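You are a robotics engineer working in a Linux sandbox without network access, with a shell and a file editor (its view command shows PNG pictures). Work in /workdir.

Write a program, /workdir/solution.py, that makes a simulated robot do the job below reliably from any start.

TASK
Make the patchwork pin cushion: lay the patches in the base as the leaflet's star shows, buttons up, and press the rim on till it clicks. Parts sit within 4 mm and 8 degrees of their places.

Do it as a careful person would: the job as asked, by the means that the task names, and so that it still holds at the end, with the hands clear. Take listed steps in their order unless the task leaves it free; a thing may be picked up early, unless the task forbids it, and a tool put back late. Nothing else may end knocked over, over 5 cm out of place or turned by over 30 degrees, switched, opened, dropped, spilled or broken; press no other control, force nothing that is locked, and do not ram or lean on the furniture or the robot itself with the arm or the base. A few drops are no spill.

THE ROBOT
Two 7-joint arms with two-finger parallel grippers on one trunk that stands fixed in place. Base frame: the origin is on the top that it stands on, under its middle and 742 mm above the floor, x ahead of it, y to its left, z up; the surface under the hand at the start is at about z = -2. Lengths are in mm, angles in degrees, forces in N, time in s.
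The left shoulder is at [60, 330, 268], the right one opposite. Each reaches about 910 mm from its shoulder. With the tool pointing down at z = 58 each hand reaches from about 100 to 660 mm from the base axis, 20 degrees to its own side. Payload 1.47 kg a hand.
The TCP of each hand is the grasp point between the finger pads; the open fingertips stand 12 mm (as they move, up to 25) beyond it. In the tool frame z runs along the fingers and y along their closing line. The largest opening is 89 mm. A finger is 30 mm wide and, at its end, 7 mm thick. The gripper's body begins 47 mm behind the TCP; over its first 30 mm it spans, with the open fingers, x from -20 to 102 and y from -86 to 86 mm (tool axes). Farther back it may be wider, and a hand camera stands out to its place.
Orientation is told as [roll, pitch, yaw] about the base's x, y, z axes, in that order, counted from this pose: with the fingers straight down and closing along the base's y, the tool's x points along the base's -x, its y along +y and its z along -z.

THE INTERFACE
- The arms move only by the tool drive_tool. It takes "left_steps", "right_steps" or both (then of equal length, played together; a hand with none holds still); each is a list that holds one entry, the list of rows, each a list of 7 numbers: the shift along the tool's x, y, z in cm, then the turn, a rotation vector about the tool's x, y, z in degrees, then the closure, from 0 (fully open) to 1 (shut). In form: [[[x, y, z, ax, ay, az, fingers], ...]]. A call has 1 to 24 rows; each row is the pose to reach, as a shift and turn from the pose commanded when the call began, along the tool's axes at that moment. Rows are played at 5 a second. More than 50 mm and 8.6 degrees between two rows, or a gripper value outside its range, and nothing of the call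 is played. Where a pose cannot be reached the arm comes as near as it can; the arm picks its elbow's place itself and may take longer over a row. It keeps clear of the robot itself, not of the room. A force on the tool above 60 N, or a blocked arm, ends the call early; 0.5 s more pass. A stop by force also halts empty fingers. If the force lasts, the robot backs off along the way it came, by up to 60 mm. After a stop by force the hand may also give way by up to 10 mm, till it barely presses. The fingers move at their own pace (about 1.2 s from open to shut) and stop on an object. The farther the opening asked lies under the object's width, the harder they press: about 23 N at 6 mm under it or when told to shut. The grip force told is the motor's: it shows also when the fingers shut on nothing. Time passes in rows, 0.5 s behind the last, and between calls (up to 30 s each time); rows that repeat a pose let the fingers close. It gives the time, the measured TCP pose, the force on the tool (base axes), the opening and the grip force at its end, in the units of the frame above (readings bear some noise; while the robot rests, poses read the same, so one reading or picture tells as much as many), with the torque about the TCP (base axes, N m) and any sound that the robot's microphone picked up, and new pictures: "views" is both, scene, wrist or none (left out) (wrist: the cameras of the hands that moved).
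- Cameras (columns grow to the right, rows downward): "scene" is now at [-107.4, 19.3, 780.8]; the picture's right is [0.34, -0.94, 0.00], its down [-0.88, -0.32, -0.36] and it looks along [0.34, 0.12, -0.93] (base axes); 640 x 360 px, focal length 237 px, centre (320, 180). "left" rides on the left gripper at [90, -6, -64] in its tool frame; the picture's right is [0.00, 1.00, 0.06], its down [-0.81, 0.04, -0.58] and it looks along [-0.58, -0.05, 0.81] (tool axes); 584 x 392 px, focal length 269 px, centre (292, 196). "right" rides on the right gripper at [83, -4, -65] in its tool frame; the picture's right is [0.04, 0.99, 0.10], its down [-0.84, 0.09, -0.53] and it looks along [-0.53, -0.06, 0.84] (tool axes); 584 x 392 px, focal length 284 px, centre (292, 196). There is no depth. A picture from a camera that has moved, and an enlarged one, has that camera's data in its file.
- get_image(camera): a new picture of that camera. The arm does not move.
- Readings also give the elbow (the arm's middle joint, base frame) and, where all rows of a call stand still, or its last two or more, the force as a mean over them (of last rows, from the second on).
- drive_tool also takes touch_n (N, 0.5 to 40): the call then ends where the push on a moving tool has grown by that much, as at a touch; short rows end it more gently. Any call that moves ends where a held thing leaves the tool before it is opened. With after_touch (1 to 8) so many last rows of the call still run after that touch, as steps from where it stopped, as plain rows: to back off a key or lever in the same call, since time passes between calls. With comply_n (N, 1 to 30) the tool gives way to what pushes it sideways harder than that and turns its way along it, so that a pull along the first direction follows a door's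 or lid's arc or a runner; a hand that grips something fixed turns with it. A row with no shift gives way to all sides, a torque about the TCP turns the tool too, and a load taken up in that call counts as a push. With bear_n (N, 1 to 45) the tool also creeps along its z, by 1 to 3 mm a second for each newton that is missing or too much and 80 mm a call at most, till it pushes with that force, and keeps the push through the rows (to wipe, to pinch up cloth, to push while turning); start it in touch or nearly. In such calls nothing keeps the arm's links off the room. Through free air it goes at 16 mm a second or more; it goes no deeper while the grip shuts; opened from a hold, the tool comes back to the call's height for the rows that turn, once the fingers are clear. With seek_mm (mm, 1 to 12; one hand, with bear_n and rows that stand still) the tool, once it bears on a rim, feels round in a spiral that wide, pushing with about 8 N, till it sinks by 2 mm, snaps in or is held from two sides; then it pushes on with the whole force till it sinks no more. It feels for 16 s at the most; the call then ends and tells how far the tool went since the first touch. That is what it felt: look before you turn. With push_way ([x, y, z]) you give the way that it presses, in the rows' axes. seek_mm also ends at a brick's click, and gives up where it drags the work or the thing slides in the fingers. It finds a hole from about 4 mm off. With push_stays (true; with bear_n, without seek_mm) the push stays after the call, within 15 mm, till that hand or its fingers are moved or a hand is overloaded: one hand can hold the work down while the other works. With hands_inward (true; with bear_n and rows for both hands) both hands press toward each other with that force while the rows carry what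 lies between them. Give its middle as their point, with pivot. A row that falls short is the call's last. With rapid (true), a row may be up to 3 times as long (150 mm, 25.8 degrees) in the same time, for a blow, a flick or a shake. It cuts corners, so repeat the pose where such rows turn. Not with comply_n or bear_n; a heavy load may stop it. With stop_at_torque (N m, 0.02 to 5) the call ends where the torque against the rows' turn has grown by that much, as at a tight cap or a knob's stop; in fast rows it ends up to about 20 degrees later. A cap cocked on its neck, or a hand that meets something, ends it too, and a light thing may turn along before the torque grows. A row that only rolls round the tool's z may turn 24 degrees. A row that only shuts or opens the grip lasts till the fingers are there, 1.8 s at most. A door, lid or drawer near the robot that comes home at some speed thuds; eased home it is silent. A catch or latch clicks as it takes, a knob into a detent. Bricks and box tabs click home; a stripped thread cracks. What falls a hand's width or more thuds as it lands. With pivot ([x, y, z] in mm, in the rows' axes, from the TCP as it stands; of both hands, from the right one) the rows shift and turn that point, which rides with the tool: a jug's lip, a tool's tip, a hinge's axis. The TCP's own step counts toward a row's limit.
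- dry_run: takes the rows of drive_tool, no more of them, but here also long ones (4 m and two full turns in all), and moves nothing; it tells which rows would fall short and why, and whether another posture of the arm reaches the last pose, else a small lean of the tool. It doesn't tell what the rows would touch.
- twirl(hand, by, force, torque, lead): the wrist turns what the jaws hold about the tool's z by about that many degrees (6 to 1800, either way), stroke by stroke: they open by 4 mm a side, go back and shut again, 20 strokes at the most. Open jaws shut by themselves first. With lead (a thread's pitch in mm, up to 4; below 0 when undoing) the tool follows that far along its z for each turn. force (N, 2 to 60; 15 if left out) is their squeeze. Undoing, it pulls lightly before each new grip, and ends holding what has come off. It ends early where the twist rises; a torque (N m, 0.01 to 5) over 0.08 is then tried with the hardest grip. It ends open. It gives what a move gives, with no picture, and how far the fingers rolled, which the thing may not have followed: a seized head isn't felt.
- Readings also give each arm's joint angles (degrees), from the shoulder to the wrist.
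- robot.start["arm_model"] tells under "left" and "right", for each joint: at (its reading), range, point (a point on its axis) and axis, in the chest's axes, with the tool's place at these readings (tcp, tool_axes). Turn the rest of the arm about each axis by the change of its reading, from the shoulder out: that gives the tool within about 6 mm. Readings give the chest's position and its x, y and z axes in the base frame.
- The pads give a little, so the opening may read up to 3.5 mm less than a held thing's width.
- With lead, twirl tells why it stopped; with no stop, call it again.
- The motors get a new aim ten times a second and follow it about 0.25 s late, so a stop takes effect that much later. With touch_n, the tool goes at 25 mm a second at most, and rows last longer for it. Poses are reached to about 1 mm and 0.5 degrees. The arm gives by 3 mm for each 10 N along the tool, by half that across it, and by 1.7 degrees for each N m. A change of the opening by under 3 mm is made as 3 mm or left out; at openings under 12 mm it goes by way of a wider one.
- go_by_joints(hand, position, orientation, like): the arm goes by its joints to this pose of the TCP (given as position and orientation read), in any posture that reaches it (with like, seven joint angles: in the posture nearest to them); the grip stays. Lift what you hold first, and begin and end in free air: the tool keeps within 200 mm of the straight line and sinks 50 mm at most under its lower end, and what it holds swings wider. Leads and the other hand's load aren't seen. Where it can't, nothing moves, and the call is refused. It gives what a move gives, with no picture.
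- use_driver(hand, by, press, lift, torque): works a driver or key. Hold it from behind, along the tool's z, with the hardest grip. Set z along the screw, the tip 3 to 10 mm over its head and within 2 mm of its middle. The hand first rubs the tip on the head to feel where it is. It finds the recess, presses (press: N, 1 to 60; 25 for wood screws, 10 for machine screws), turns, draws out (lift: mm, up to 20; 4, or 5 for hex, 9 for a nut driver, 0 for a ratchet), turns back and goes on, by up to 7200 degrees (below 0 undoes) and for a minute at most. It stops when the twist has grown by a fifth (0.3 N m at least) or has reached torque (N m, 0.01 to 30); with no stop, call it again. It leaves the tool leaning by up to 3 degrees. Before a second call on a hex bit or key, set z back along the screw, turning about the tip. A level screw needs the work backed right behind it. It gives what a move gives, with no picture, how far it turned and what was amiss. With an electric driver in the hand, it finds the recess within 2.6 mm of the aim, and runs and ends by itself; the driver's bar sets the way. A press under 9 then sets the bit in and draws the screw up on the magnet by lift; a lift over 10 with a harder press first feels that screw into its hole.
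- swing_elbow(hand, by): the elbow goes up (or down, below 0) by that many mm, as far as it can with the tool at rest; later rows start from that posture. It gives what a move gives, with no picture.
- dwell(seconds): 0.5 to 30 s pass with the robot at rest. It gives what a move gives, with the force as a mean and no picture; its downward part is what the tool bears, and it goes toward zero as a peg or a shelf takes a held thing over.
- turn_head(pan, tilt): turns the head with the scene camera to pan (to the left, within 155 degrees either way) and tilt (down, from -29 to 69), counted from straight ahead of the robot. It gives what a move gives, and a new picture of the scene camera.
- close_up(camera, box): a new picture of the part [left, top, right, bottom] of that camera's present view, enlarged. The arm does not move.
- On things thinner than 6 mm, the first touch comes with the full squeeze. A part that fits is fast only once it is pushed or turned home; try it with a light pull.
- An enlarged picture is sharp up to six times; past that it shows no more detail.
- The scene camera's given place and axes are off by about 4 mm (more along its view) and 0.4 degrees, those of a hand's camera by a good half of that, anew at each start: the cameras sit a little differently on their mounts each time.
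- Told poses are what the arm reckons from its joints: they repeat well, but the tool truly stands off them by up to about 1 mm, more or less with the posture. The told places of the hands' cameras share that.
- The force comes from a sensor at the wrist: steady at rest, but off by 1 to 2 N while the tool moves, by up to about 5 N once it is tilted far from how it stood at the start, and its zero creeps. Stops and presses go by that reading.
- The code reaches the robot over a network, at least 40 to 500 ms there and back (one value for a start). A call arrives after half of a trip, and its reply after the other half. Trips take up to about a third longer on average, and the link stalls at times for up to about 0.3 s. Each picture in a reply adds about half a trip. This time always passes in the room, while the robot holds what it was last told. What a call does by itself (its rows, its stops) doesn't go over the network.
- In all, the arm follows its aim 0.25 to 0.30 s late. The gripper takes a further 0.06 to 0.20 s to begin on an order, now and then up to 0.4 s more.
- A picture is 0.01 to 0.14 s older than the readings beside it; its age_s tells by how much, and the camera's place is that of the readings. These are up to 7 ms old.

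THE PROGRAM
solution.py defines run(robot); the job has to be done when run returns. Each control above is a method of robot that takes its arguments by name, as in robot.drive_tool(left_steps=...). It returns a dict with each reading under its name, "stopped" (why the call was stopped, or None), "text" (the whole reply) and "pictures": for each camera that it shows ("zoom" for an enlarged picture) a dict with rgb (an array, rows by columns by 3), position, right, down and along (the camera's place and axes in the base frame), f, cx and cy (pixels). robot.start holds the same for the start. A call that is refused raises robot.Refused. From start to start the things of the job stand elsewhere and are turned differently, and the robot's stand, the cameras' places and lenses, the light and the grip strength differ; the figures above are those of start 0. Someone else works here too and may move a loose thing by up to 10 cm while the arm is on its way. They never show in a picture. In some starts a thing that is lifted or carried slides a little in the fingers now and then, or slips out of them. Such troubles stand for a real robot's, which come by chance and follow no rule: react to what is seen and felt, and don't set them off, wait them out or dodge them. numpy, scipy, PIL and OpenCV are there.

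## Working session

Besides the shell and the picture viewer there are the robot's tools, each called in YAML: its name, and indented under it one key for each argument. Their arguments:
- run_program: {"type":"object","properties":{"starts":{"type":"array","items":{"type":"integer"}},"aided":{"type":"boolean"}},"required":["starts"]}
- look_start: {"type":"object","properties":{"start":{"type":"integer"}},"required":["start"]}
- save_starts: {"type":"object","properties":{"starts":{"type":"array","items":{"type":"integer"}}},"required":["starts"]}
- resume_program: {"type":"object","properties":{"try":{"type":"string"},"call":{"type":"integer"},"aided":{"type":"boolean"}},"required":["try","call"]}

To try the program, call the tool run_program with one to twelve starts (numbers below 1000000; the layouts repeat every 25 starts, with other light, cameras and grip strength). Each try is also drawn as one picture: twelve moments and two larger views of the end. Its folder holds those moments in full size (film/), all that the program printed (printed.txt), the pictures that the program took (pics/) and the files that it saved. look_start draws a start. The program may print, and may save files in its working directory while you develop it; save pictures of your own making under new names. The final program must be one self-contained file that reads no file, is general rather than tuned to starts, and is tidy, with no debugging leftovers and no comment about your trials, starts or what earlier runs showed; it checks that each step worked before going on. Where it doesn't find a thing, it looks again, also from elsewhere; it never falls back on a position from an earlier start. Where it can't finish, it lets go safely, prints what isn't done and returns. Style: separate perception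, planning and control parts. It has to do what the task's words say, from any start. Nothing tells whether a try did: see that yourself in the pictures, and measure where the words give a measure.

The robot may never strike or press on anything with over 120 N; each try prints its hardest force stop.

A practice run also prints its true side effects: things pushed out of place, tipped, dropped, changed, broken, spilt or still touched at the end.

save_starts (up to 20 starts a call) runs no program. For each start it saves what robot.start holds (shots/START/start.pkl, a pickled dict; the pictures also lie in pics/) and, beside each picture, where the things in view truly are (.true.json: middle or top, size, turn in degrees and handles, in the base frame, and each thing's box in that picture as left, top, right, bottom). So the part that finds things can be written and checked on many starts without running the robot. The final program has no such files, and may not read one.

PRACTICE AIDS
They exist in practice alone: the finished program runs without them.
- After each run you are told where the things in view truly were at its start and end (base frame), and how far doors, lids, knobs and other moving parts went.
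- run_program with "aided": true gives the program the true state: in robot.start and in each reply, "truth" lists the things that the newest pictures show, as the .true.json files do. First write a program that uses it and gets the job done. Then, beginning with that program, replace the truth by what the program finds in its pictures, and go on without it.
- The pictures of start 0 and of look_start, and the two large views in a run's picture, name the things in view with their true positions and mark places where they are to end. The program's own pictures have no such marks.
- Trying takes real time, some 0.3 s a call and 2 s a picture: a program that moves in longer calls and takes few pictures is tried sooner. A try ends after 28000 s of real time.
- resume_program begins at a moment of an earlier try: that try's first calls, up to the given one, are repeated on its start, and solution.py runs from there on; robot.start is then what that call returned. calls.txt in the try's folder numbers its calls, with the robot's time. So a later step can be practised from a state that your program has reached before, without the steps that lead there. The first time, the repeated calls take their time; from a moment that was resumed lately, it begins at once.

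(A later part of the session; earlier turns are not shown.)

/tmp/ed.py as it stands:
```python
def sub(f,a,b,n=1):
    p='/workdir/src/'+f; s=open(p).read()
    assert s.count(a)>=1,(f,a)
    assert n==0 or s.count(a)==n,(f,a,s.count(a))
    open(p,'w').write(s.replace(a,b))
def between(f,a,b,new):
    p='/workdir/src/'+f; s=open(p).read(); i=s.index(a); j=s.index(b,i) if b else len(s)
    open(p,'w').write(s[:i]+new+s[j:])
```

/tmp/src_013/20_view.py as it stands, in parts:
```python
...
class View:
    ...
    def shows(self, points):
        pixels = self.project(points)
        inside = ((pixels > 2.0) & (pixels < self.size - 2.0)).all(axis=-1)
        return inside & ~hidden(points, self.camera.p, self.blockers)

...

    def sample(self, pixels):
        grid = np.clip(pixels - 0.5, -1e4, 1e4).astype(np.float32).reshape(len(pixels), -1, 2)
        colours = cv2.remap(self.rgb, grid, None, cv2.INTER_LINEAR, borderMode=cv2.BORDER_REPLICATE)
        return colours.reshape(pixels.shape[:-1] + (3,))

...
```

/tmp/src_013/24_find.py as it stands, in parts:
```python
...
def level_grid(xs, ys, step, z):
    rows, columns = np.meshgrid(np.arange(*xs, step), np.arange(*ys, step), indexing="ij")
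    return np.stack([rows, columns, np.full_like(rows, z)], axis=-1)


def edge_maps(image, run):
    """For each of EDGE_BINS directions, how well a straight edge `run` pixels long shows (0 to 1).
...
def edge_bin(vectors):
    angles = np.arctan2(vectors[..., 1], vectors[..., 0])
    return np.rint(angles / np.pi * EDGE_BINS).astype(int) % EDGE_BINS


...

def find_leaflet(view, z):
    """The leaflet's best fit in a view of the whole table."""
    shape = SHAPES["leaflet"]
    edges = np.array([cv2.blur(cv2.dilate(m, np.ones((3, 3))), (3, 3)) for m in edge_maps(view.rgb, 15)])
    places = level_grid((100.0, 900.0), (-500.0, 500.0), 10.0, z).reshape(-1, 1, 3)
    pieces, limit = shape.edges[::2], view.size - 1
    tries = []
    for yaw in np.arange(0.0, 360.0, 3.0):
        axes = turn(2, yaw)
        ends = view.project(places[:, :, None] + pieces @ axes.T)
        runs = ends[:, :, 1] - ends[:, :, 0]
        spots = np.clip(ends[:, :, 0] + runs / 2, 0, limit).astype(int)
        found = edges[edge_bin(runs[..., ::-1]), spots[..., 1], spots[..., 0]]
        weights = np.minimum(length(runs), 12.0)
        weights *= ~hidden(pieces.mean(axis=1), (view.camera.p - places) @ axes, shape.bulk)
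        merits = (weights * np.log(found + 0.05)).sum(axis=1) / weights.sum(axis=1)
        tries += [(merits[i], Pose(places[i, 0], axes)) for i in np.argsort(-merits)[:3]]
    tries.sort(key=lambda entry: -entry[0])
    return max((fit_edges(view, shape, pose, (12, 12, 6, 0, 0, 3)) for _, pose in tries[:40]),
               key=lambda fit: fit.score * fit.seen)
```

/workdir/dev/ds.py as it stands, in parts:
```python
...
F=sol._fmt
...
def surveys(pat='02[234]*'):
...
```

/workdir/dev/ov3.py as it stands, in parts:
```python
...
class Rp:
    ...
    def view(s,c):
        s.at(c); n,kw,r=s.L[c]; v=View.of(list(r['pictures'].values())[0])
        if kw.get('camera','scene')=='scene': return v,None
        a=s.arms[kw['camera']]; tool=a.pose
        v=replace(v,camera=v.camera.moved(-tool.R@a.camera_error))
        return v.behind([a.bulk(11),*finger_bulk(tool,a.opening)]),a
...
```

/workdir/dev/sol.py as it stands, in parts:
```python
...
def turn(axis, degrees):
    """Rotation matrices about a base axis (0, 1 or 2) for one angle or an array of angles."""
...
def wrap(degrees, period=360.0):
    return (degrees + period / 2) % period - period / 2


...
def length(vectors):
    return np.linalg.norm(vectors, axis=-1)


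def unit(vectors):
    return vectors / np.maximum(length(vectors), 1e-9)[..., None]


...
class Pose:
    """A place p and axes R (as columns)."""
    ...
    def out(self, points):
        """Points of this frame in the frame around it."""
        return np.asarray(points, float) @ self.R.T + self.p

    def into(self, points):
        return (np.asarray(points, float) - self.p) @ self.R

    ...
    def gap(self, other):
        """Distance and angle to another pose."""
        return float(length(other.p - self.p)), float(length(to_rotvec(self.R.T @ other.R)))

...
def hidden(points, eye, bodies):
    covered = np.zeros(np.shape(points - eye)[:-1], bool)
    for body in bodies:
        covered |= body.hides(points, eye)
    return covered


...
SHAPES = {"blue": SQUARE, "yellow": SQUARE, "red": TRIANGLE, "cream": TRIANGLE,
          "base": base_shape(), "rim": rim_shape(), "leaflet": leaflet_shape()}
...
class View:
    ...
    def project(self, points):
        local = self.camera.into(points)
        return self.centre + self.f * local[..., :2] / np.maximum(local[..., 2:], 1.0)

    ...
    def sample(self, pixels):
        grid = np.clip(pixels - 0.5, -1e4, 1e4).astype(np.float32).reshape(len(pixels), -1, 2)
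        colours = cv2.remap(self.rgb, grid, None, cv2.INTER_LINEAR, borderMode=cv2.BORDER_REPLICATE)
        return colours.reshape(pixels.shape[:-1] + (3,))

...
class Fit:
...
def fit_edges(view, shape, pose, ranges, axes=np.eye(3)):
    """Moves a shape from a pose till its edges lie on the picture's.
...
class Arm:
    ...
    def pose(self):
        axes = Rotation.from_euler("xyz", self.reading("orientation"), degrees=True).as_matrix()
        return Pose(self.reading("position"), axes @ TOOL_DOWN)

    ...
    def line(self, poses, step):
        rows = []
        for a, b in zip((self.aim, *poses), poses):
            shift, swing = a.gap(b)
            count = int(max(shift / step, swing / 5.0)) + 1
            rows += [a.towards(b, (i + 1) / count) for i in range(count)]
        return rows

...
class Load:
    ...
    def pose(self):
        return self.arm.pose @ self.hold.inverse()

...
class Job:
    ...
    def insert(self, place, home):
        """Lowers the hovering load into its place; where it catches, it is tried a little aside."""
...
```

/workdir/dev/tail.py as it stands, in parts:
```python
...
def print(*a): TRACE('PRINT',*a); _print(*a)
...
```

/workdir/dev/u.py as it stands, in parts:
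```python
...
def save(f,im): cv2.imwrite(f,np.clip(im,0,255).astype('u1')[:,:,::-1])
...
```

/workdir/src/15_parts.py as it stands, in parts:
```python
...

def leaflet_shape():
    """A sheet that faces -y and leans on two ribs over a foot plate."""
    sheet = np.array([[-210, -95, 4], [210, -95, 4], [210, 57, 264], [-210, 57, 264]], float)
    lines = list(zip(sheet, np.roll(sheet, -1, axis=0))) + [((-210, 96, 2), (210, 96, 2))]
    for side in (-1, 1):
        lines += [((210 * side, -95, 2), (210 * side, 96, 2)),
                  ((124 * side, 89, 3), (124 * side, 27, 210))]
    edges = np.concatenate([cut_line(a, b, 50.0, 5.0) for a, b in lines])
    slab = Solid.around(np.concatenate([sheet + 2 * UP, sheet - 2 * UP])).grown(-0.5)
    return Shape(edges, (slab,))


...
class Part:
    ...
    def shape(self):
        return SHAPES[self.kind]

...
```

```bash
cd /workdir && cat dev/tl.py dev/u.py dev/pic.py dev/tr.py; ls /tmp/*.py; cat /tmp/l.py /tmp/r.py /tmp/r2.py /tmp/s2.py; ls runs
```

```text
from sol import *
import u
from head import ori
np.set_printoptions(precision=1,suppress=True,linewidth=200)
def true_part(t):
    c=np.array(t['centre'],float); n=t['name']
    if 'square' in n: return 'sq',Pose.flat(c-13*UP,t['yaw'])
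    if 'three' in n: return 'tr',Pose.flat(Pose.flat(c-9*UP,t['yaw']).out([-4.5,-4.5,0]),t['yaw']+45)
    if 'rim' in n: return 'rim',Pose.flat(c-10*UP,t['yaw'])
    if 'cushion base' in n: return 'base',Pose.flat(c-11*UP,t['yaw'])
    if 'leaflet' in n: return 'leaflet',Pose.flat(c-133*UP,t['yaw'])
    if 'board' in n: return 'board',Pose.flat(c-4*UP,t['yaw'])
    return n,Pose.flat(c,0)
def balls(L,r,hands=HANDS,grow=4):
    B=[]
    for h in hands:
        K=Kinematics(L[0][2]['arm_model'][h],L[0][2]['chest position']); B.append(Balls(K.spheres(r[h+'_joint angles'])[0],K.radii+grow))
    return B
def draw(im,v,shape,pose,col=(0,255,0),s=1):
    P=pose.out(shape.outline(pose.into(v.camera.p))); P=P[v.shows(P).all(1)]
    for a,b in ((v.project(P)*s-.5)*16).astype(int): cv2.line(im,tuple(a),tuple(b),col,1,cv2.LINE_AA,4)
import json,cv2,numpy as np
def load(f):
    p=json.load(open(f+'.json')); p={k:(np.array(v) if isinstance(v,list) else v) for k,v in p.items()}; p['rgb']=cv2.imread(f+'.png')[:,:,::-1].copy(); return p
def proj(p,P):
    d=np.asarray(P,float)-p['position']; z=d@p['along']
    return np.stack([p['cx']+p['f']*(d@p['right'])/z, p['cy']+p['f']*(d@p['down'])/z],-1)
def back(p,uv,z):
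    uv=np.asarray(uv,float)
    r=p['along']+((uv[...,0]-p['cx'])/p['f'])[...,None]*p['right']+((uv[...,1]-p['cy'])/p['f'])[...,None]*p['down']
    return p['position']+r*((z-p['position'][2])/r[...,2])[...,None]
def rect(p,c,yaw,half,s):
    a=np.radians(yaw); n=int(2*half*s)
    u,v=np.meshgrid((np.arange(n)+.5)/s-half,half-(np.arange(n)+.5)/s)
    P=np.array(c)+u[...,None]*[np.cos(a),np.sin(a),0]+v[...,None]*[-np.sin(a),np.cos(a),0]
    q=proj(p,P).astype('f4')-.5
    return cv2.remap(p['rgb'],q[...,0],q[...,1],cv2.INTER_CUBIC)
def grid(im,half,s,step):
    im=im.copy(); o=im.copy()
    for k in range(-int(half//step),int(half//step)+1):
        x=int((half+k*step)*s); cv2.line(o,(x,0),(x,9999),(0,255,255),1); cv2.line(o,(0,x),(9999,x),(0,255,255),1)
    return cv2.addWeighted(im,.7,o,.3,0)
def save(f,im): cv2.imwrite(f,np.clip(im,0,255).astype('u1')[:,:,::-1])
import pickle,glob,os
def log(d,pics=True):
    f=open(d+'/log.pkl','rb'); L=[]
    while True:
        try: L.append(pickle.load(f))
        except Exception: break
    if pics:
        ix=d+'/index.pkl'
        try: S=pickle.load(open(f'/tmp/ix_{os.path.basename(d)}.pkl','rb'))
        except Exception:
            S={int(cv2.imread(x).sum(dtype=np.int64)):os.path.abspath(x) for x in glob.glob(d+'/pics/*.png')}; pickle.dump(S,open(f'/tmp/ix_{os.path.basename(d)}.pkl','wb'))
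        class Pic(dict):
            def __missing__(s,k):
                if k=='rgb': return cv2.imread(s['file'])[:,:,::-1].copy()
                raise KeyError(k)
        for n,kw,r in L:
            for c in r.get('pictures',{}):
                r['pictures'][c]=Pic(r['pictures'][c],file=S.get(r['pictures'][c]['sum']))
    return L
def things(L):
    th={}
    for n,kw,r in L:
        for t in r.get('truth') or []: th[(t['name'],tuple(t['centre']))]=t
    return list(th.values())
# pic.py run call... : montage of pictures of these calls
import sys; sys.path.insert(0,'/workdir/dev')
import u,cv2,numpy as np
d='/workdir/runs/'+sys.argv[1]; L=u.log(d); nc=int(sys.argv[2]); T=[]
for c in sys.argv[3:]:
    c=int(c)
    while not L[c][2].get('pictures'): c-=1
    p=list(L[c][2]['pictures'].values())[0]; im=cv2.imread(p['file']); s=560/max(im.shape[:2]); im=cv2.resize(im,None,fx=s,fy=s,interpolation=cv2.INTER_AREA)
    t=np.zeros((560,560,3),'u1'); t[:im.shape[0],:im.shape[1]]=im; cv2.putText(t,'#%d'%c,(4,16),0,0.55,(0,255,0),2); T.append((t,im.shape[0]))
H=max(h for t,h in T); T=[t[:H] for t,h in T]
while len(T)%nc: T.append(T[0]*0)
cv2.imwrite('/workdir/dev/m.png',np.vstack([np.hstack(T[i:i+nc]) for i in range(0,len(T),nc)]))
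# tr.py run word from to : truth of things through calls
import sys; sys.path.insert(0,'/workdir/dev')
from tl import *
L=u.log('/workdir/runs/'+sys.argv[1],False); a,b=int(sys.argv[3]),int(sys.argv[4]); last={}
for i,(n,kw,r) in enumerate(L):
    last.update(r)
    if a<=i<=b:
        h=kw.get('hand') or ('left' if 'left_steps' in kw else 'right' if 'right_steps' in kw else kw.get('camera'))
        s=''
        if h in HANDS: s='%s %s %s o%.1f F%s T%s'%(h[0],np.array(last[h+'_position']),np.array(last[h+'_orientation']),last[h+'_opening'],np.array(last[h+'_wrist_force']),last[h+'_wrist_torque'])
        print(i,n[:8],'%.1f'%last['time'],s,[(t['centre'],t['yaw'],t.get('size'),{k:v for k,v in t.items() if k not in ('centre','yaw','size','name','box')}) for t in r.get('truth') or [] if sys.argv[2] in t['name']][:int(sys.argv[5]) if len(sys.argv)>5 else 20],(r.get('stopped') or r.get('refused') or '')[:70])
/tmp/a.py
/tmp/b.py
/tmp/e1.py
/tmp/e2.py
/tmp/ed.py
/tmp/l.py
/tmp/l2.py
/tmp/r.py
/tmp/r2.py
/tmp/s.py
/tmp/s2.py
import sys; sys.path.insert(0,'/workdir/dev')
from ds import *
import time
S=SHAPES['leaflet']
for s,T,V,H in surveys():
    if s%2!=int(sys.argv[1]): continue
    lf=dict(T)['leaflet']; t=time.time()
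    r=find_leaflet(V[0],-3.); t=time.time()-t
    a=fit_edges(V[0],S,lf,(20,20,6,0,0,3)); e=lambda f:'%s %.0f s%.2f v%.2f'%(lf.into(f.pose.p).round(),wrap(f.pose.yaw-lf.yaw),f.score,f.seen)
    o=[e(r),e(a)]
    if len(V)>1: o+=[e(fit_edges(V[1],S,p,(15, 30, 8, 0, 0, 4),p.R)) for p in (r.pose,a.pose)]
    print(s,'%.0fs'%t,' | '.join(o),flush=True)
import sys; sys.path.insert(0,'dev')
from tl import *
import sol
for s in (6,7,9,2,12,13):
    L=u.log('runs/022_start%d'%s)
    i=[k for k,l in enumerate(L) if l[0]=='turn_head'][0]
    rim=[true_part(t)[1] for t in u.things(L[:20]) if 'rim' in t['name']][0]
    print(s,sol._fmt(rim))
    for k in range(i,i+14):
        if not L[k][2].get('pictures') or L[k][1].get('camera','scene')!='scene': continue
        v=View.of(list(L[k][2]['pictures'].values())[0])
        if not v.shows(rim.p[None])[0]: continue
        v=v.behind(balls(L,L[i][2]))
        area=surroundings(rim,150)
        spans = [(area[:, axis].min() - 30.0, area[:, axis].max() + 30.0) for axis in (0, 1)]
        plan = PlanView(v, 1 + PATCH_TOP, *spans)
        for kind in ('rim','base'):
            for sg in plan.sightings(SHAPES[kind],0.4,1):
                p=rate_frame(v,kind,sg); f=fit_edges(v, SHAPES[kind], sg.pose, (6, 6, 10, 0, 0, 2))
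                print(' ',k,kind,sol._fmt(sg),'col %.2f'%colour_share(v,kind,sg.pose),sol._fmt(f),'%.2f'%p.score, v.colour(sg.pose.out(SHAPES[kind].face)))
import sys; sys.path.insert(0,'dev')
from tl import *
import sol
for s in (15,1,8,11,12):
    L=u.log('runs/022_start%d'%s)
    i=[k for k,l in enumerate(L) if l[0]=='turn_head'][0]
    T=[true_part(t) for t in u.things(L[:20])]
    lf=dict(T)['leaflet']; R={}
    for k in range(i+2,i+12):
        if L[k][0]!='close_up' or L[k][1].get('camera','scene')!='scene': continue
        v=View.of(list(L[k][2]['pictures'].values())[0]).behind(balls(L,L[i][2]))
        sc=Scene(); sc.leaflet=lf; v=v.behind(sc.fixtures())
        if not sc.legible(v).any(): continue
        for p in find_parts(v,STAR,1,sc.spots[sc.legible(v)],0.5):
            j=min(range(len(T)),key=lambda j:apart(T[j][1].p,p.pose.p))
            R.setdefault(j if apart(T[j][1].p,p.pose.p)<25 else -1,[]).append('%s %.2f'%(p.kind[0],p.score)+(str(p.pose.p[:2].round()) if apart(T[j][1].p,p.pose.p)>=25 else ''))
    print(s,'false',[x for x in R.get(-1,[]) if float(x[2:6])>.6])
    for j,(k,p) in enumerate(T):
        if k in('sq','tr') and max([float(x[2:6]) for x in R.get(j,[])],default=0)<.8: print('   ',k,p.p,R.get(j))
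import sys,glob; sys.path.insert(0,'dev')
from tl import *
import sol
for d in sorted(glob.glob('runs/%s*'%sys.argv[1])):
    L=u.log(d,False)
    lf=[true_part(t)[1] for t in u.things(L[:20]) if 'leaflet' in t['name']][0]
    print(d,sol._fmt(lf))
    for l in [l for l in open(d+'/trace.txt') if 'survey' in l][:3]: print('   ',l.strip())
003_start0
004_start0
005_start0
006_start0
006_start1
006_start10
006_start11
006_start2
006_start3
006_start4
006_start5
006_start6
006_start7
006_start8
006_start9
009_start0
010_start0
011_start1
011_start2
011_start6
012_start2
013_start0
013_start1
013_start2
013_start3
013_start4
013_start5
013_start6
013_start7
014_start0
015_start0
016_start0
017_start2
018_start0
018_start1
018_start2
018_start3
018_start4
018_start6
019_start2
020_start2
021_start2
022_start1
022_start10
022_start11
022_start12
022_start13
022_start15
022_start2
022_start4
022_start6
022_start7
022_start8
022_start9
023_start25
023_start28
023_start30
023_start39
023_start41
023_start42
023_start43
023_start44
023_start45
023_start46
023_start47
023_start48
024_start26
024_start27
024_start29
024_start31
024_start32
024_start33
024_start34
024_start35
024_start36
024_start37
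024_start40
024_start49
```

```bash
cd /workdir && cat > /tmp/v.py <<'E'
import sys; sys.path.insert(0,'/workdir/dev')
from ds import *
want=[int(a) for a in sys.argv[1:]]; I=[]
for s,T,V,H in surveys():
    if s in want:
        im=V[0].rgb.astype('u1').copy(); cv2.putText(im,str(s),(4,16),0,0.55,(0,255,0),2); I.append(im)
while len(I)%3: I.append(I[0]*0)
u.save('dev/m.png',np.vstack([np.hstack(I[i:i+3]) for i in range(0,len(I),3)]))
E
python /tmp/v.py 6 7 8 15 12 28 42 44 49
```

```text
(no output)
```

View /workdir/dev/m.png

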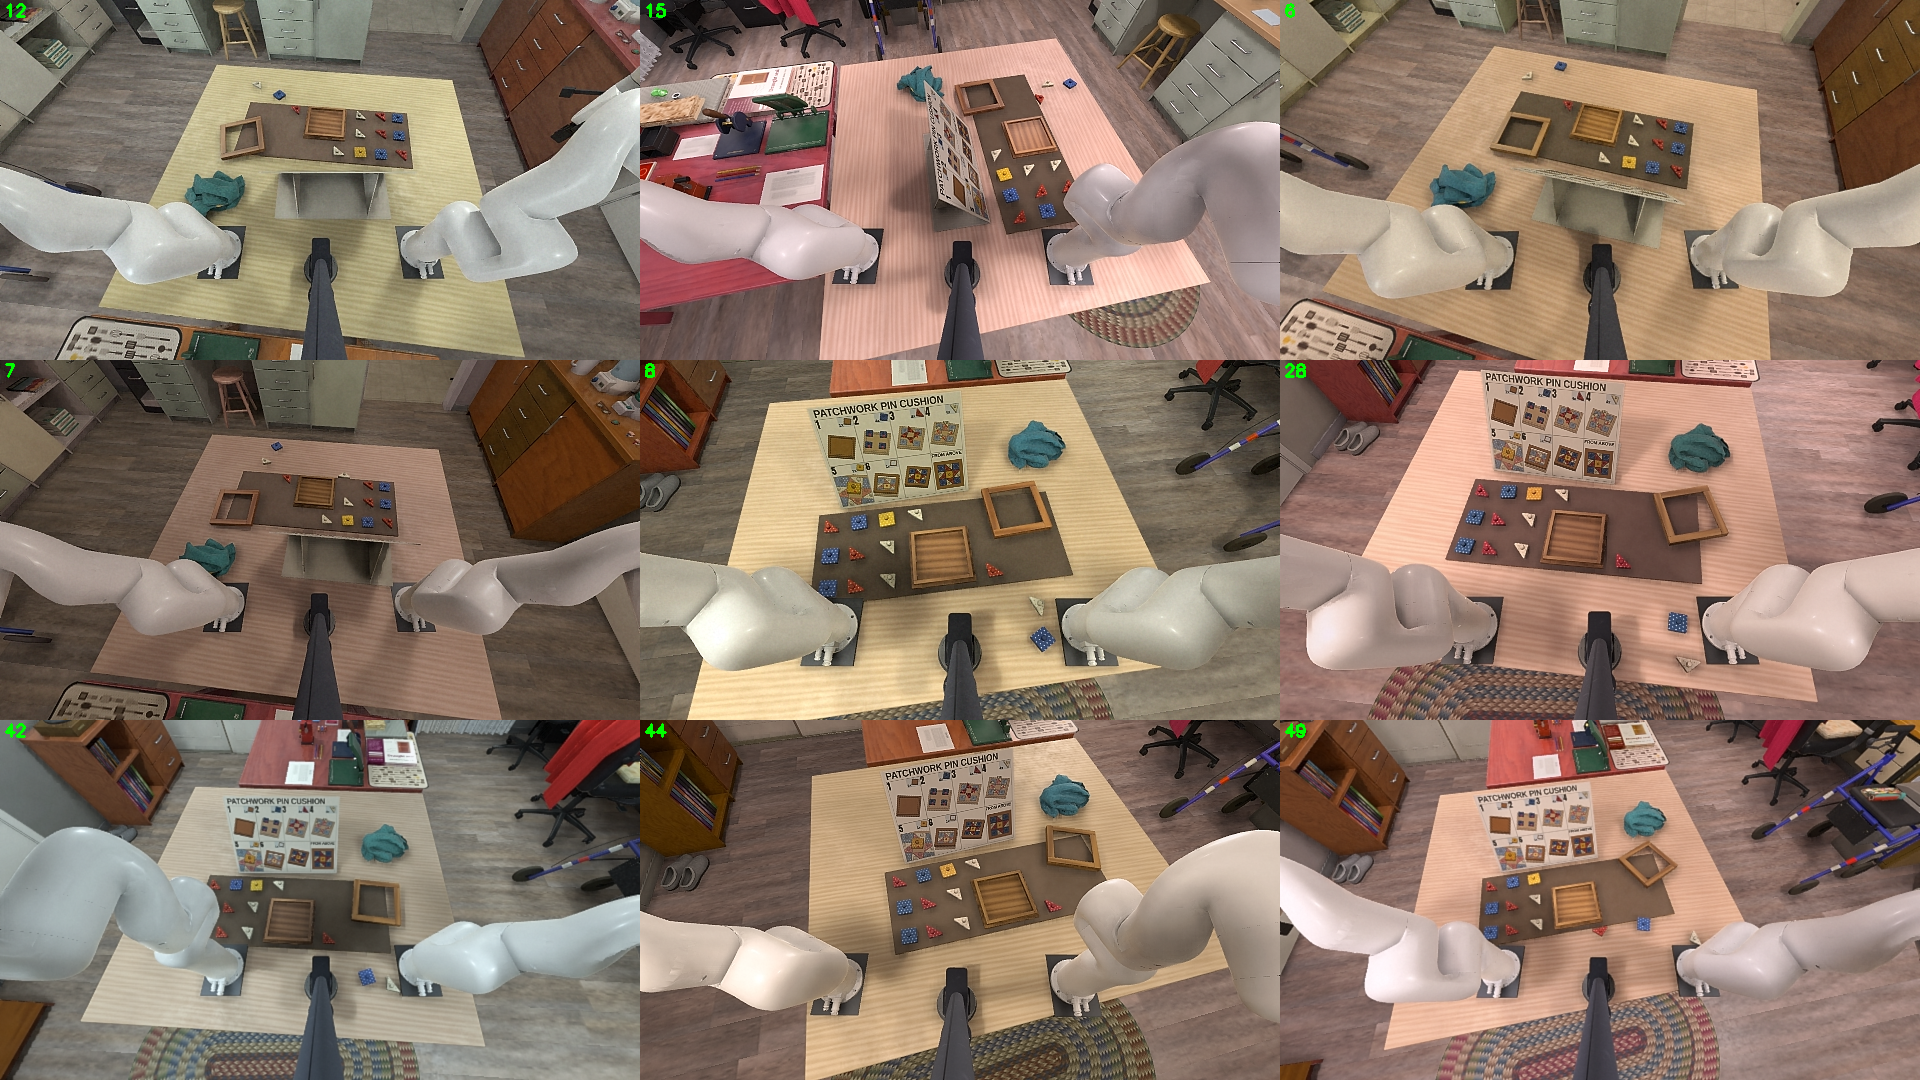

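```bash
cd /workdir && cat > /tmp/v2.py <<'E'
import sys; sys.path.insert(0,'/workdir/dev')
from ds import *
S=SHAPES['leaflet']
want=[int(a) for a in sys.argv[1:]]; I=[]
for s,T,V,H in surveys():
    if s in want:
        lf=dict(T)['leaflet']; f=fit_edges(V[1],S,lf,(12,12,6,1,1,2)); print(s,F(f),lf.into(f.pose.p))
        k=2.; uu,vv=np.meshgrid((np.arange(460*k)+.5)/k-230,320-(np.arange(340*k)+.5)/k)
        d=unit(np.array([0,152,260.]))
        P=f.pose.out(np.array([0,-95,4])+uu[...,None]*[1,0,0]+vv[...,None]*d)
        im=V[1].sample(V[1].project(P)).astype('u1').copy()
        for x in range(-200,201,50): cv2.line(im,(int((x+230)*k),0),(int((x+230)*k),12),(255,0,0))
        for y in range(0,301,50): cv2.line(im,(0,int((320-y)*k)),(12,int((320-y)*k)),(255,0,0))
        g=im.mean(2); from scipy.signal import find_peaks
        pr=np.percentile(g[:,60:-60],80,axis=1); print(' rows',320-(find_peaks(-pr,prominence=8)[0]+.5)/k)
        pr=np.percentile(g[140:-60],80,axis=0); print(' cols',(find_peaks(-pr,prominence=8)[0]+.5)/k-230)
        I.append(im)
u.save('dev/m.png',np.vstack([np.hstack(I[i:i+2]) for i in range(0,len(I),2)]))
E
python /tmp/v2.py 8 28 44 49
```

```text
8 fit<563.1 194.7 -10.7 y-79.5 t0.2> s0.58 v0.86 [-1.8 -5.6 -1.7]
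 rows [306.2 298.8 292.8 280.2 277.2 209.2 196.2 194.2 176.8 146.8  93.8  91.8  84.2  80.2  59.2  15.2   7.2]
 cols [-200.2 -140.8 -100.8  -70.8    0.2  100.8  160.2  200.8  210.8]
28 fit<655.6 146.5 1.8 y-98.6 t0.4> s0.62 v1.00 [-2.2  4.3  5.8]
 rows [310.2 300.8 297.8 291.2 272.8 269.2 200.2 187.2 174.8 138.8 119.2 114.8  75.8  47.8   6.8  -1.2]
 cols [-201.2 -133.8 -101.2  -26.8   -0.2  100.8  165.2  201.2  211.2]
44 fit<620.3 12.8 -0.3 y-73.5 t0.1> s0.53 v1.00 [2.1 2.8 0.7]
 rows [314.8 298.2 291.8 284.8 272.8 269.8 200.8 185.8 174.8 138.2  74.8  55.8  47.8   6.8  -1.8]
 cols [-219.2 -208.8 -146.8 -138.8 -108.8  -89.8  -84.2   -7.2   93.8  157.2  193.8]
49 fit<592.8 233.1 -8.5 y-79.1 t0.4> s0.55 v1.00 [-8.   1.4  1.5]
 rows [315.2 269.8 201.8 187.2 174.2 138.2  85.2  75.8  46.2  -1.8]
 cols [-204.2 -142.2 -103.2   -1.2   99.8  163.8  200.8]
```

View /workdir/dev/m.png

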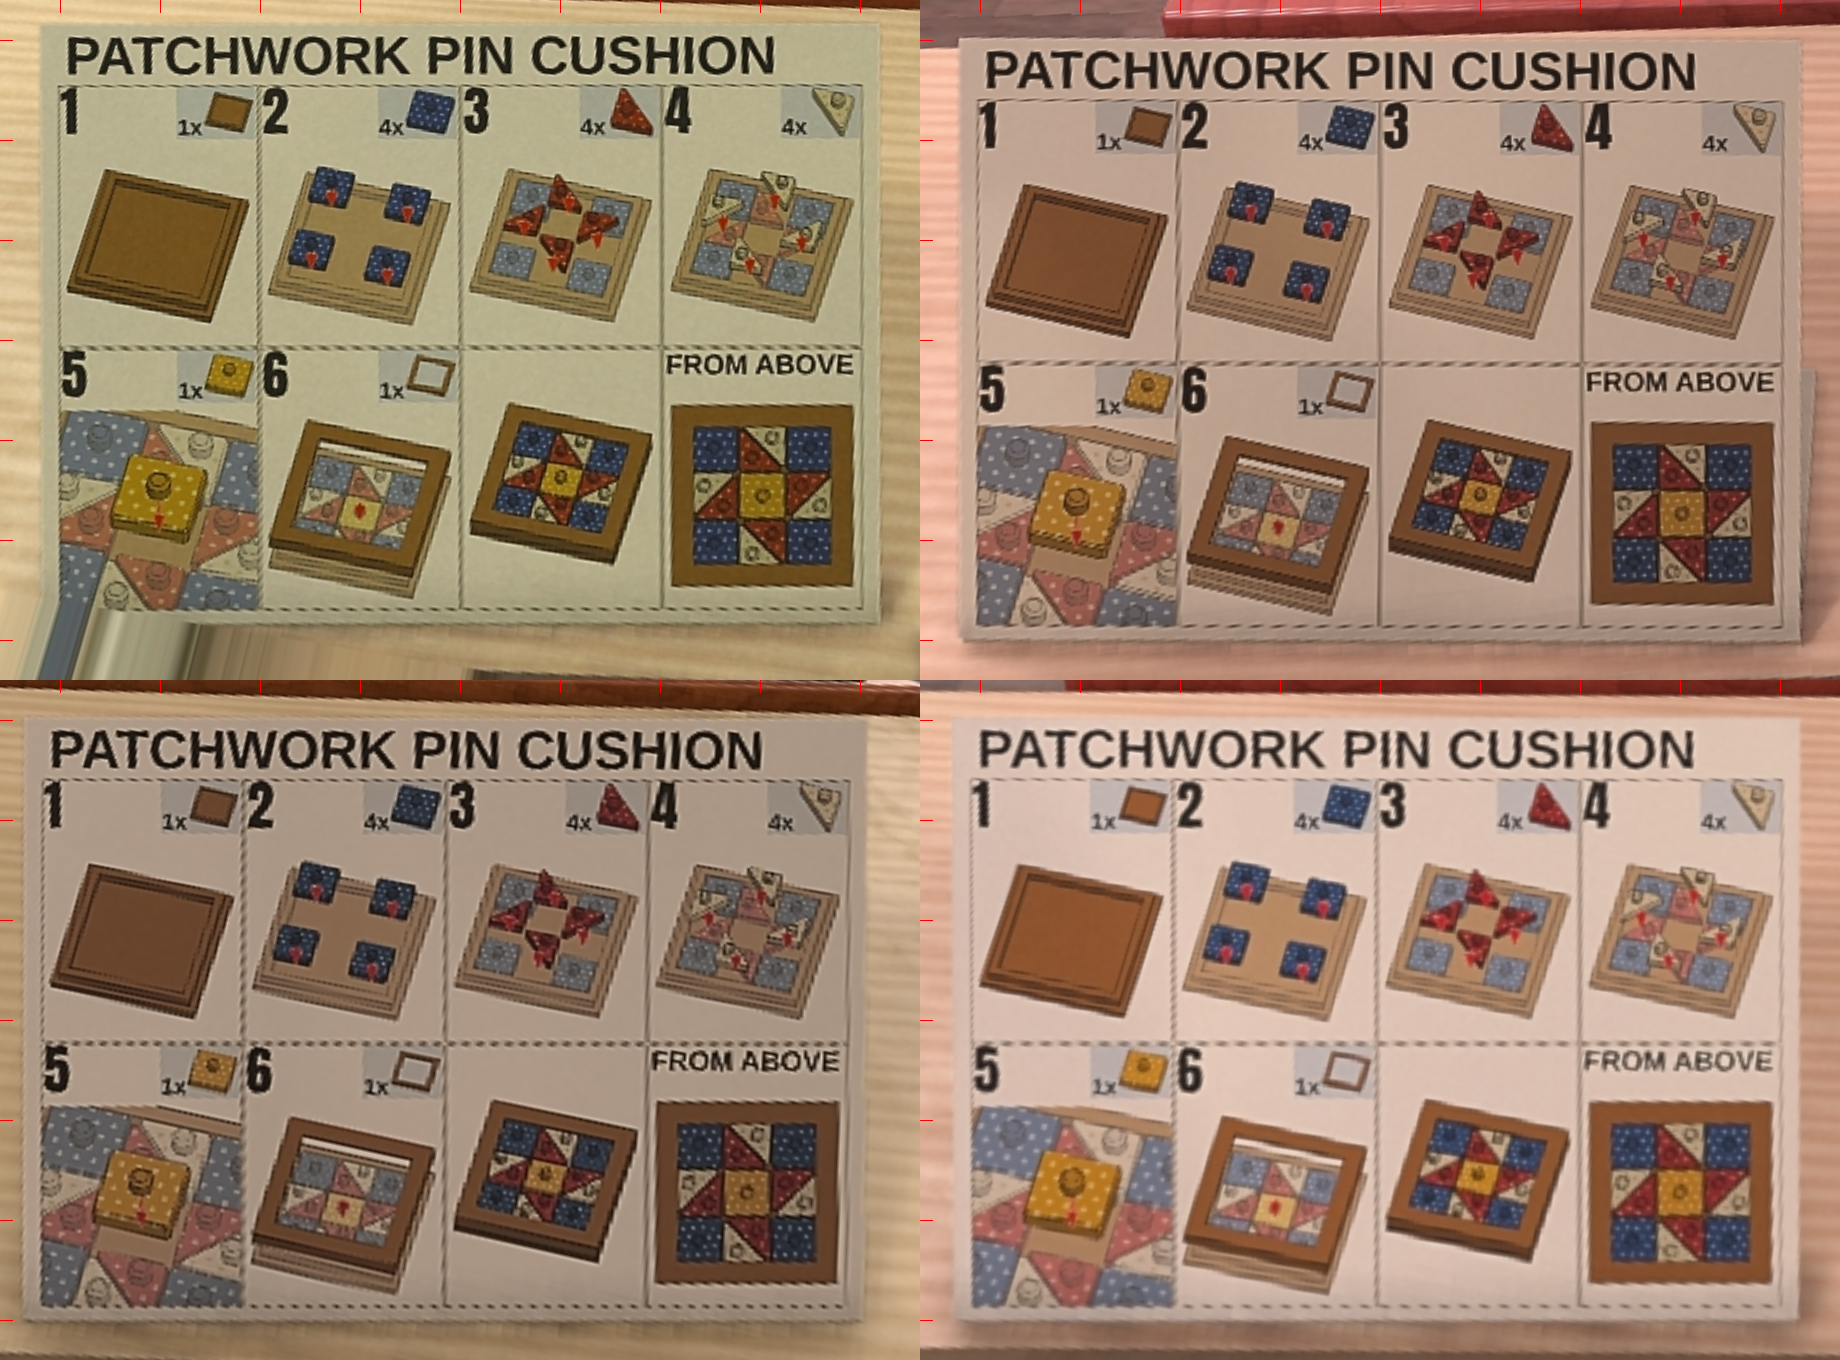

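```bash
cd /workdir && cat > /tmp/e.py <<'E'
import sys; sys.path.insert(0,'dev')
from ed import *
sub('15_parts.py','''def leaflet_shape():
    """A sheet that faces -y and leans on two ribs over a foot plate."""
    sheet = np.array([[-210, -95, 4], [210, -95, 4], [210, 57, 264], [-210, 57, 264]], float)
''','''SHEET = Pose(np.array([0.0, -95.0, 4.0]), turn(0, 59.7))  # in the leaflet's frame; z is its front


def leaflet_print():
    """Points on the leaflet's front, and how far each lies in its title or one of its pictures."""
    x, y = np.mgrid[-203:210:14, 4:300:14].reshape(2, -1)
    across = np.abs(wrap(x - 50.0, 100.0))
    up = np.minimum(np.abs(y - 191.0) + 3.0, np.abs(y - 64.0) - 3.0)
    title = (np.abs(y - 284.0) < 10.0) & (np.abs(x + 20.0) < 177.0)
    ink = np.clip((43.0 - np.maximum(across, up)) / 12.0, 0.0, 1.0) + 0.8 * title
    return SHEET.out(np.stack([x, y, np.zeros_like(x)], axis=1)), ink


def leaflet_shape():
    """A sheet that faces -y and leans on two ribs over a foot plate."""
    sheet = SHEET.out([[-210, 0, 0], [210, 0, 0], [210, 301, 0], [-210, 301, 0]])
''')
between('24_find.py','def find_leaflet(view, z):',None,'''def leaflet_sightings(view, places, yaws, blur):
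    """The leaflet's likeliest poses, best first, by its edges and by its print where that shows."""
    shape, (points, ink) = SHAPES["leaflet"], leaflet_print()
    pieces, ink = shape.edges[::2], unit(ink - ink.mean())
    edges = np.array([cv2.blur(cv2.dilate(m, np.ones((blur, blur))), (blur, blur))
                      for m in edge_maps(view.rgb, 15)])
    shade = -cv2.GaussianBlur(view.rgb.min(axis=2), (0, 0), blur / 2)
    sightings = []
    for axes in turn(2, yaws):
        ends = view.project(places[:, None, None] + pieces @ axes.T)
        runs, eyes = ends[:, :, 1] - ends[:, :, 0], (view.camera.p - places) @ axes
        found = edges[(edge_bin(runs[..., ::-1]), *view.cells(ends[:, :, 0] + runs / 2))]
        weights = np.minimum(length(runs), 4.0 * blur)
        weights *= ~hidden(pieces.mean(axis=1), eyes[:, None], shape.bulk)
        merits = (weights * np.log(found + 0.05)).sum(axis=1) / weights.sum(axis=1)
        best = np.argsort(-merits)[:500]
        shades = shade[view.cells(view.project(places[best, None] + points @ axes.T))]
        likeness = unit(shades - shades.mean(axis=1, keepdims=True)) @ ink
        facing = np.clip(6.0 * unit(SHEET.into(eyes[best]))[:, 2] - 0.3, 0.0, 1.0)
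        merits = merits[best] + 2.0 * facing * (likeness - 0.3)
        sightings += [Fit(Pose(places[best[i]], axes), merits[i], 1.0) for i in np.argsort(-merits)[:3]]
    return sorted(sightings, key=lambda sighting: -sighting.score)


def find_leaflet(view, z):
    """The leaflet's best fit in a view of the whole table."""
    places = level_grid((100.0, 900.0), (-500.0, 500.0), 10.0, z).reshape(-1, 3)
    return leaflet_sightings(view, places, np.arange(0.0, 360.0, 3.0), 3)
''')
sub('20_view.py','''    def sample(self, pixels):''','''    def cells(self, pixels):
        """The rows and columns in which pixel positions lie."""
        columns, rows = np.moveaxis(np.clip(pixels, 0, self.size - 1).astype(int), -1, 0)
        return rows, columns

    def sample(self, pixels):''')
E
python /tmp/e.py && dev/build.sh && cat > /tmp/l.py <<'E'
import sys; sys.path.insert(0,'/workdir/dev')
from ds import *
import time
S=SHAPES['leaflet']
for s,T,V,H in surveys():
    if s%2!=int(sys.argv[1]): continue
    lf=dict(T).get('leaflet'); t=time.time()
    R=find_leaflet(V[0],-3.); t=time.time()-t; r=R[0]; lf=lf or r.pose
    e=lambda f:'%s %.0f s%.2f'%(lf.into(f.pose.p).round(),wrap(f.pose.yaw-lf.yaw),f.score)
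    o=[e(r),e(next(x for x in R if x.pose.gap(r.pose)[0]>40 or x.pose.gap(r.pose)[1]>15))]
    o+=[e(fit_edges(V[0],S,r.pose,(10, 10, 8, 0, 0, 3)))]
    if len(V)>1: o+=[e(fit_edges(V[1],S,r.pose,(10, 10, 8, 0, 0, 3)))]
    print(s,'%.0fs'%t,'%.0f'%lf.yaw,' | '.join(o),flush=True)
E
export OMP_NUM_THREADS=1; (python /tmp/l.py 0 > /tmp/l0.txt & python /tmp/l.py 1 > /tmp/l1.txt; wait); cat /tmp/l0.txt /tmp/l1.txt
```

```text
10 10s -92 [-7.  3.  3.] 2 s0.76 | [ 94. -24.   3.] -10 s-0.17 | [-7. -3.  6.] 1 s0.80 | [-7. -4.  6.] 1 s0.81
12 10s 90 [4. 4. 0.] 0 s-0.24 | [ 104. -246.    0.] -6 s-0.24 | [-2.  4.  4.] 0 s0.65 | [-2.  6.  9.] -0 s0.75
2 10s 82 [-8. -2.  4.] -1 s-0.20 | [  45. -237.    4.] -4 s-0.31 | [-6.  2.  2.] -0 s0.72 | [-6.  2.  3.] -0 s0.78
4 10s -84 [ 6. -1.  5.] -0 s0.80 | [ 6. -1.  5.] 15 s-0.19 | [ 5. -4. 10.] 0 s0.79 | [ 5. -2.  7.] -0 s0.79
6 9s 77 [-5.  4.  3.] 1 s-0.26 | [  71. -235.    3.] -5 s-0.31 | [-3. -1.  3.] 0 s0.64 | [-4. -0.  5.] -0 s0.72
8 9s -79 [-6.  2.  6.] 1 s0.57 | [-8. -8.  6.] -14 s-0.24 | [ 0. 11. 11.] -2 s0.54 | [-1. -6. -1.] -1 s0.58
28 9s -99 [-6.  8.  1.] 0 s0.71 | [-12. 108.   1.] 168 s-0.24 | [-6. 21. -3.] 2 s0.62 | [-4. 21. -4.] 1 s0.60
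30 9s -94 [ 5. 17. -2.] -2 s0.68 | [ 1. 67. -2.] 169 s-0.24 | [ 4. 18. -3.] -2 s0.68 | [3. 7. 5.] -0 s0.73
42 9s -90 [ 4. -2.  7.] 0 s0.67 | [14. 68.  7.] 159 s-0.26 | [ 5. -3.  5.] 0 s0.56 | [ 4. -0.  1.] -0 s0.63
44 9s -73 [-5.  5. -2.] -2 s0.70 | [-8. -5. -2.] 13 s-0.17 | [ -6.   9. -10.] -1 s0.58 | [-6.  2.  1.] -1 s0.59
46 9s -84 [-3. -7.  3.] -0 s0.67 | [ -1. 104.   3.] 159 s-0.24 | [ 2. -5. -2.] -1 s0.59 | [ 1. -9.  1.] -0 s0.66
48 8s -105 [0. 0. 0.] 0 s0.62 | [-6. 61.  0.] 165 s-0.27 | [-8. 10. -6.] -1 s0.61
26 9s -72 [-4. -9.  5.] 0 s0.73 | [ 14. 111.   5.] -177 s-0.22 | [-2. -7.  3.] -1 s0.68
32 9s 85 [ 3.  0. -1.] -1 s-0.21 | [ 192. -214.   -1.] -7 s-0.34 | [ 1. -1.  1.] -0 s0.68 | [0. 2. 7.] -0 s0.76
34 8s 89 [ 3. -7.  4.] 4 s-0.28 | [  87. -256.    4.] -11 s-0.29 | [-0. -4.  2.] 0 s0.65 | [-0. -5.  3.] -0 s0.74
36 8s 27 [ 1. -5.  4.] 0 s0.52 | [113.  -6.   4.] -3 s-0.24 | [ 3. -2.  2.] -0 s0.67 | [ 3. -2.  3.] 0 s0.64
40 9s 9 [-3. -5.  3.] 0 s0.46 | [109.  -2.   3.] 0 s0.19 | [ 3. -0.  3.] 1 s0.58 | [ 0. -1. 10.] 1 s0.62
1 10s -72 [12.  7.  5.] 0 s0.76 | [ 30. 127.   5.] -177 s-0.22 | [15.  9.  4.] -0 s0.72 | [6. 6. 7.] -1 s0.78
11 10s 27 [-8. -0.  4.] 0 s0.37 | [-296. -258.    4.] -15 s-0.32 | [-7. -0.  3.] -0 s0.72 | [-8. -1.  3.] -0 s0.72
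13 10s 85 [-3. -5. -1.] -1 s-0.17 | [  56. -221.   -1.] -4 s-0.28 | [ 1. -0. -3.] -0 s0.73 | [0. 1. 2.] -0 s0.82
15 10s 9 [-14. -13.   3.] 0 s0.34 | [ 98. -10.   3.] -3 s-0.13 | [-6. -7.  4.] 0 s0.60 | [-9. -8. 11.] 0 s0.54
7 10s 85 [  4. -10.  -1.] -1 s-0.22 | [ 184. -235.   -1.] -1 s-0.29 | [ 3. -6. -2.] -1 s0.66 | [ 2. -4.  3.] -0 s0.76
9 9s 89 [3. 3. 4.] 1 s-0.24 | [  87. -246.    4.] -11 s-0.31 | [-3. -2.  2.] -0 s0.68 | [-2. -3. -0.] -0 s0.75
25 9s -87 [ 3. -2. -1.] 0 s0.70 | [-4. 58. -1.] 165 s-0.25 | [ 4.  1. -4.] -1 s0.66 | [ 2. -2. -3.] 0 s0.64
39 9s 104 [5. 2. 2.] 1 s-0.23 | [  92. -226.    2.] -2 s-0.41 | [-1.  3.  1.] 0 s0.69 | [-1.  3. -0.] 0 s0.64
41 9s 90 [ 2. -3.  1.] 0 s-0.24 | [  32. -243.    1.] -9 s-0.40 | [-4. -6.  2.] -0 s0.67 | [-3. -6.  4.] -0 s0.76
43 9s -96 [0. 0. 0.] 0 s0.62 | [-6. 60.  0.] 165 s-0.27 | [ 0.  0. -4.] 1 s0.62
45 9s -82 [-10. -16.   6.] 1 s0.74 | [-10.  55.   6.] 163 s-0.25 | [ -8. -11.   5.] 0 s0.79 | [-8. -8.  2.] 0 s0.81
47 9s -92 [-2.  5. -2.] -1 s0.72 | [-12.  -5.  -2.] 14 s-0.23 | [-1.  7. -6.] -2 s0.71 | [-4. -4.  3.] 0 s0.77
27 8s 82 [ 2. -1.  4.] -1 s-0.28 | [  55. -236.    4.] -4 s-0.31 | [4. 3. 4.] -0 s0.59 | [5. 4. 6.] -0 s0.69
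29 9s -84 [-15.  -8.   5.] -0 s0.78 | [-15.  -8.   5.] 15 s-0.24 | [-12.  -5.   4.] 0 s0.82 | [-12.  -2.   2.] 0 s0.82
31 9s 77 [ 7. -4.  3.] 1 s-0.20 | [  54. -208.    3.] 16 s-0.40 | [ 8. -2. -1.] -0 s0.74 | [ 7. -3. -2.] -1 s0.74
33 8s -79 [4. 0. 6.] 1 s0.60 | [4. 0. 6.] -14 s-0.24 | [11.  9. -6.] -0 s0.65 | [8. 2. 7.] -1 s0.58
35 8s -92 [ 3. 13.  3.] -1 s0.72 | [3. 3. 3.] 14 s-0.10 | [ 3. 14.  2.] -1 s0.71 | [ 3. 17.  1.] -0 s0.75
37 8s 90 [4. 4. 0.] 0 s-0.21 | [ 104. -246.    0.] -6 s-0.29 | [4. 1. 1.] 0 s0.63 | [ 2. -1.  0.] -0 s0.71
49 9s -79 [-5. -2.  7.] 1 s0.67 | [  2. 139.   7.] 166 s-0.27 | [-9.  4. 15.] 0 s0.54 | [-9.  1. 17.] -0 s0.62
```

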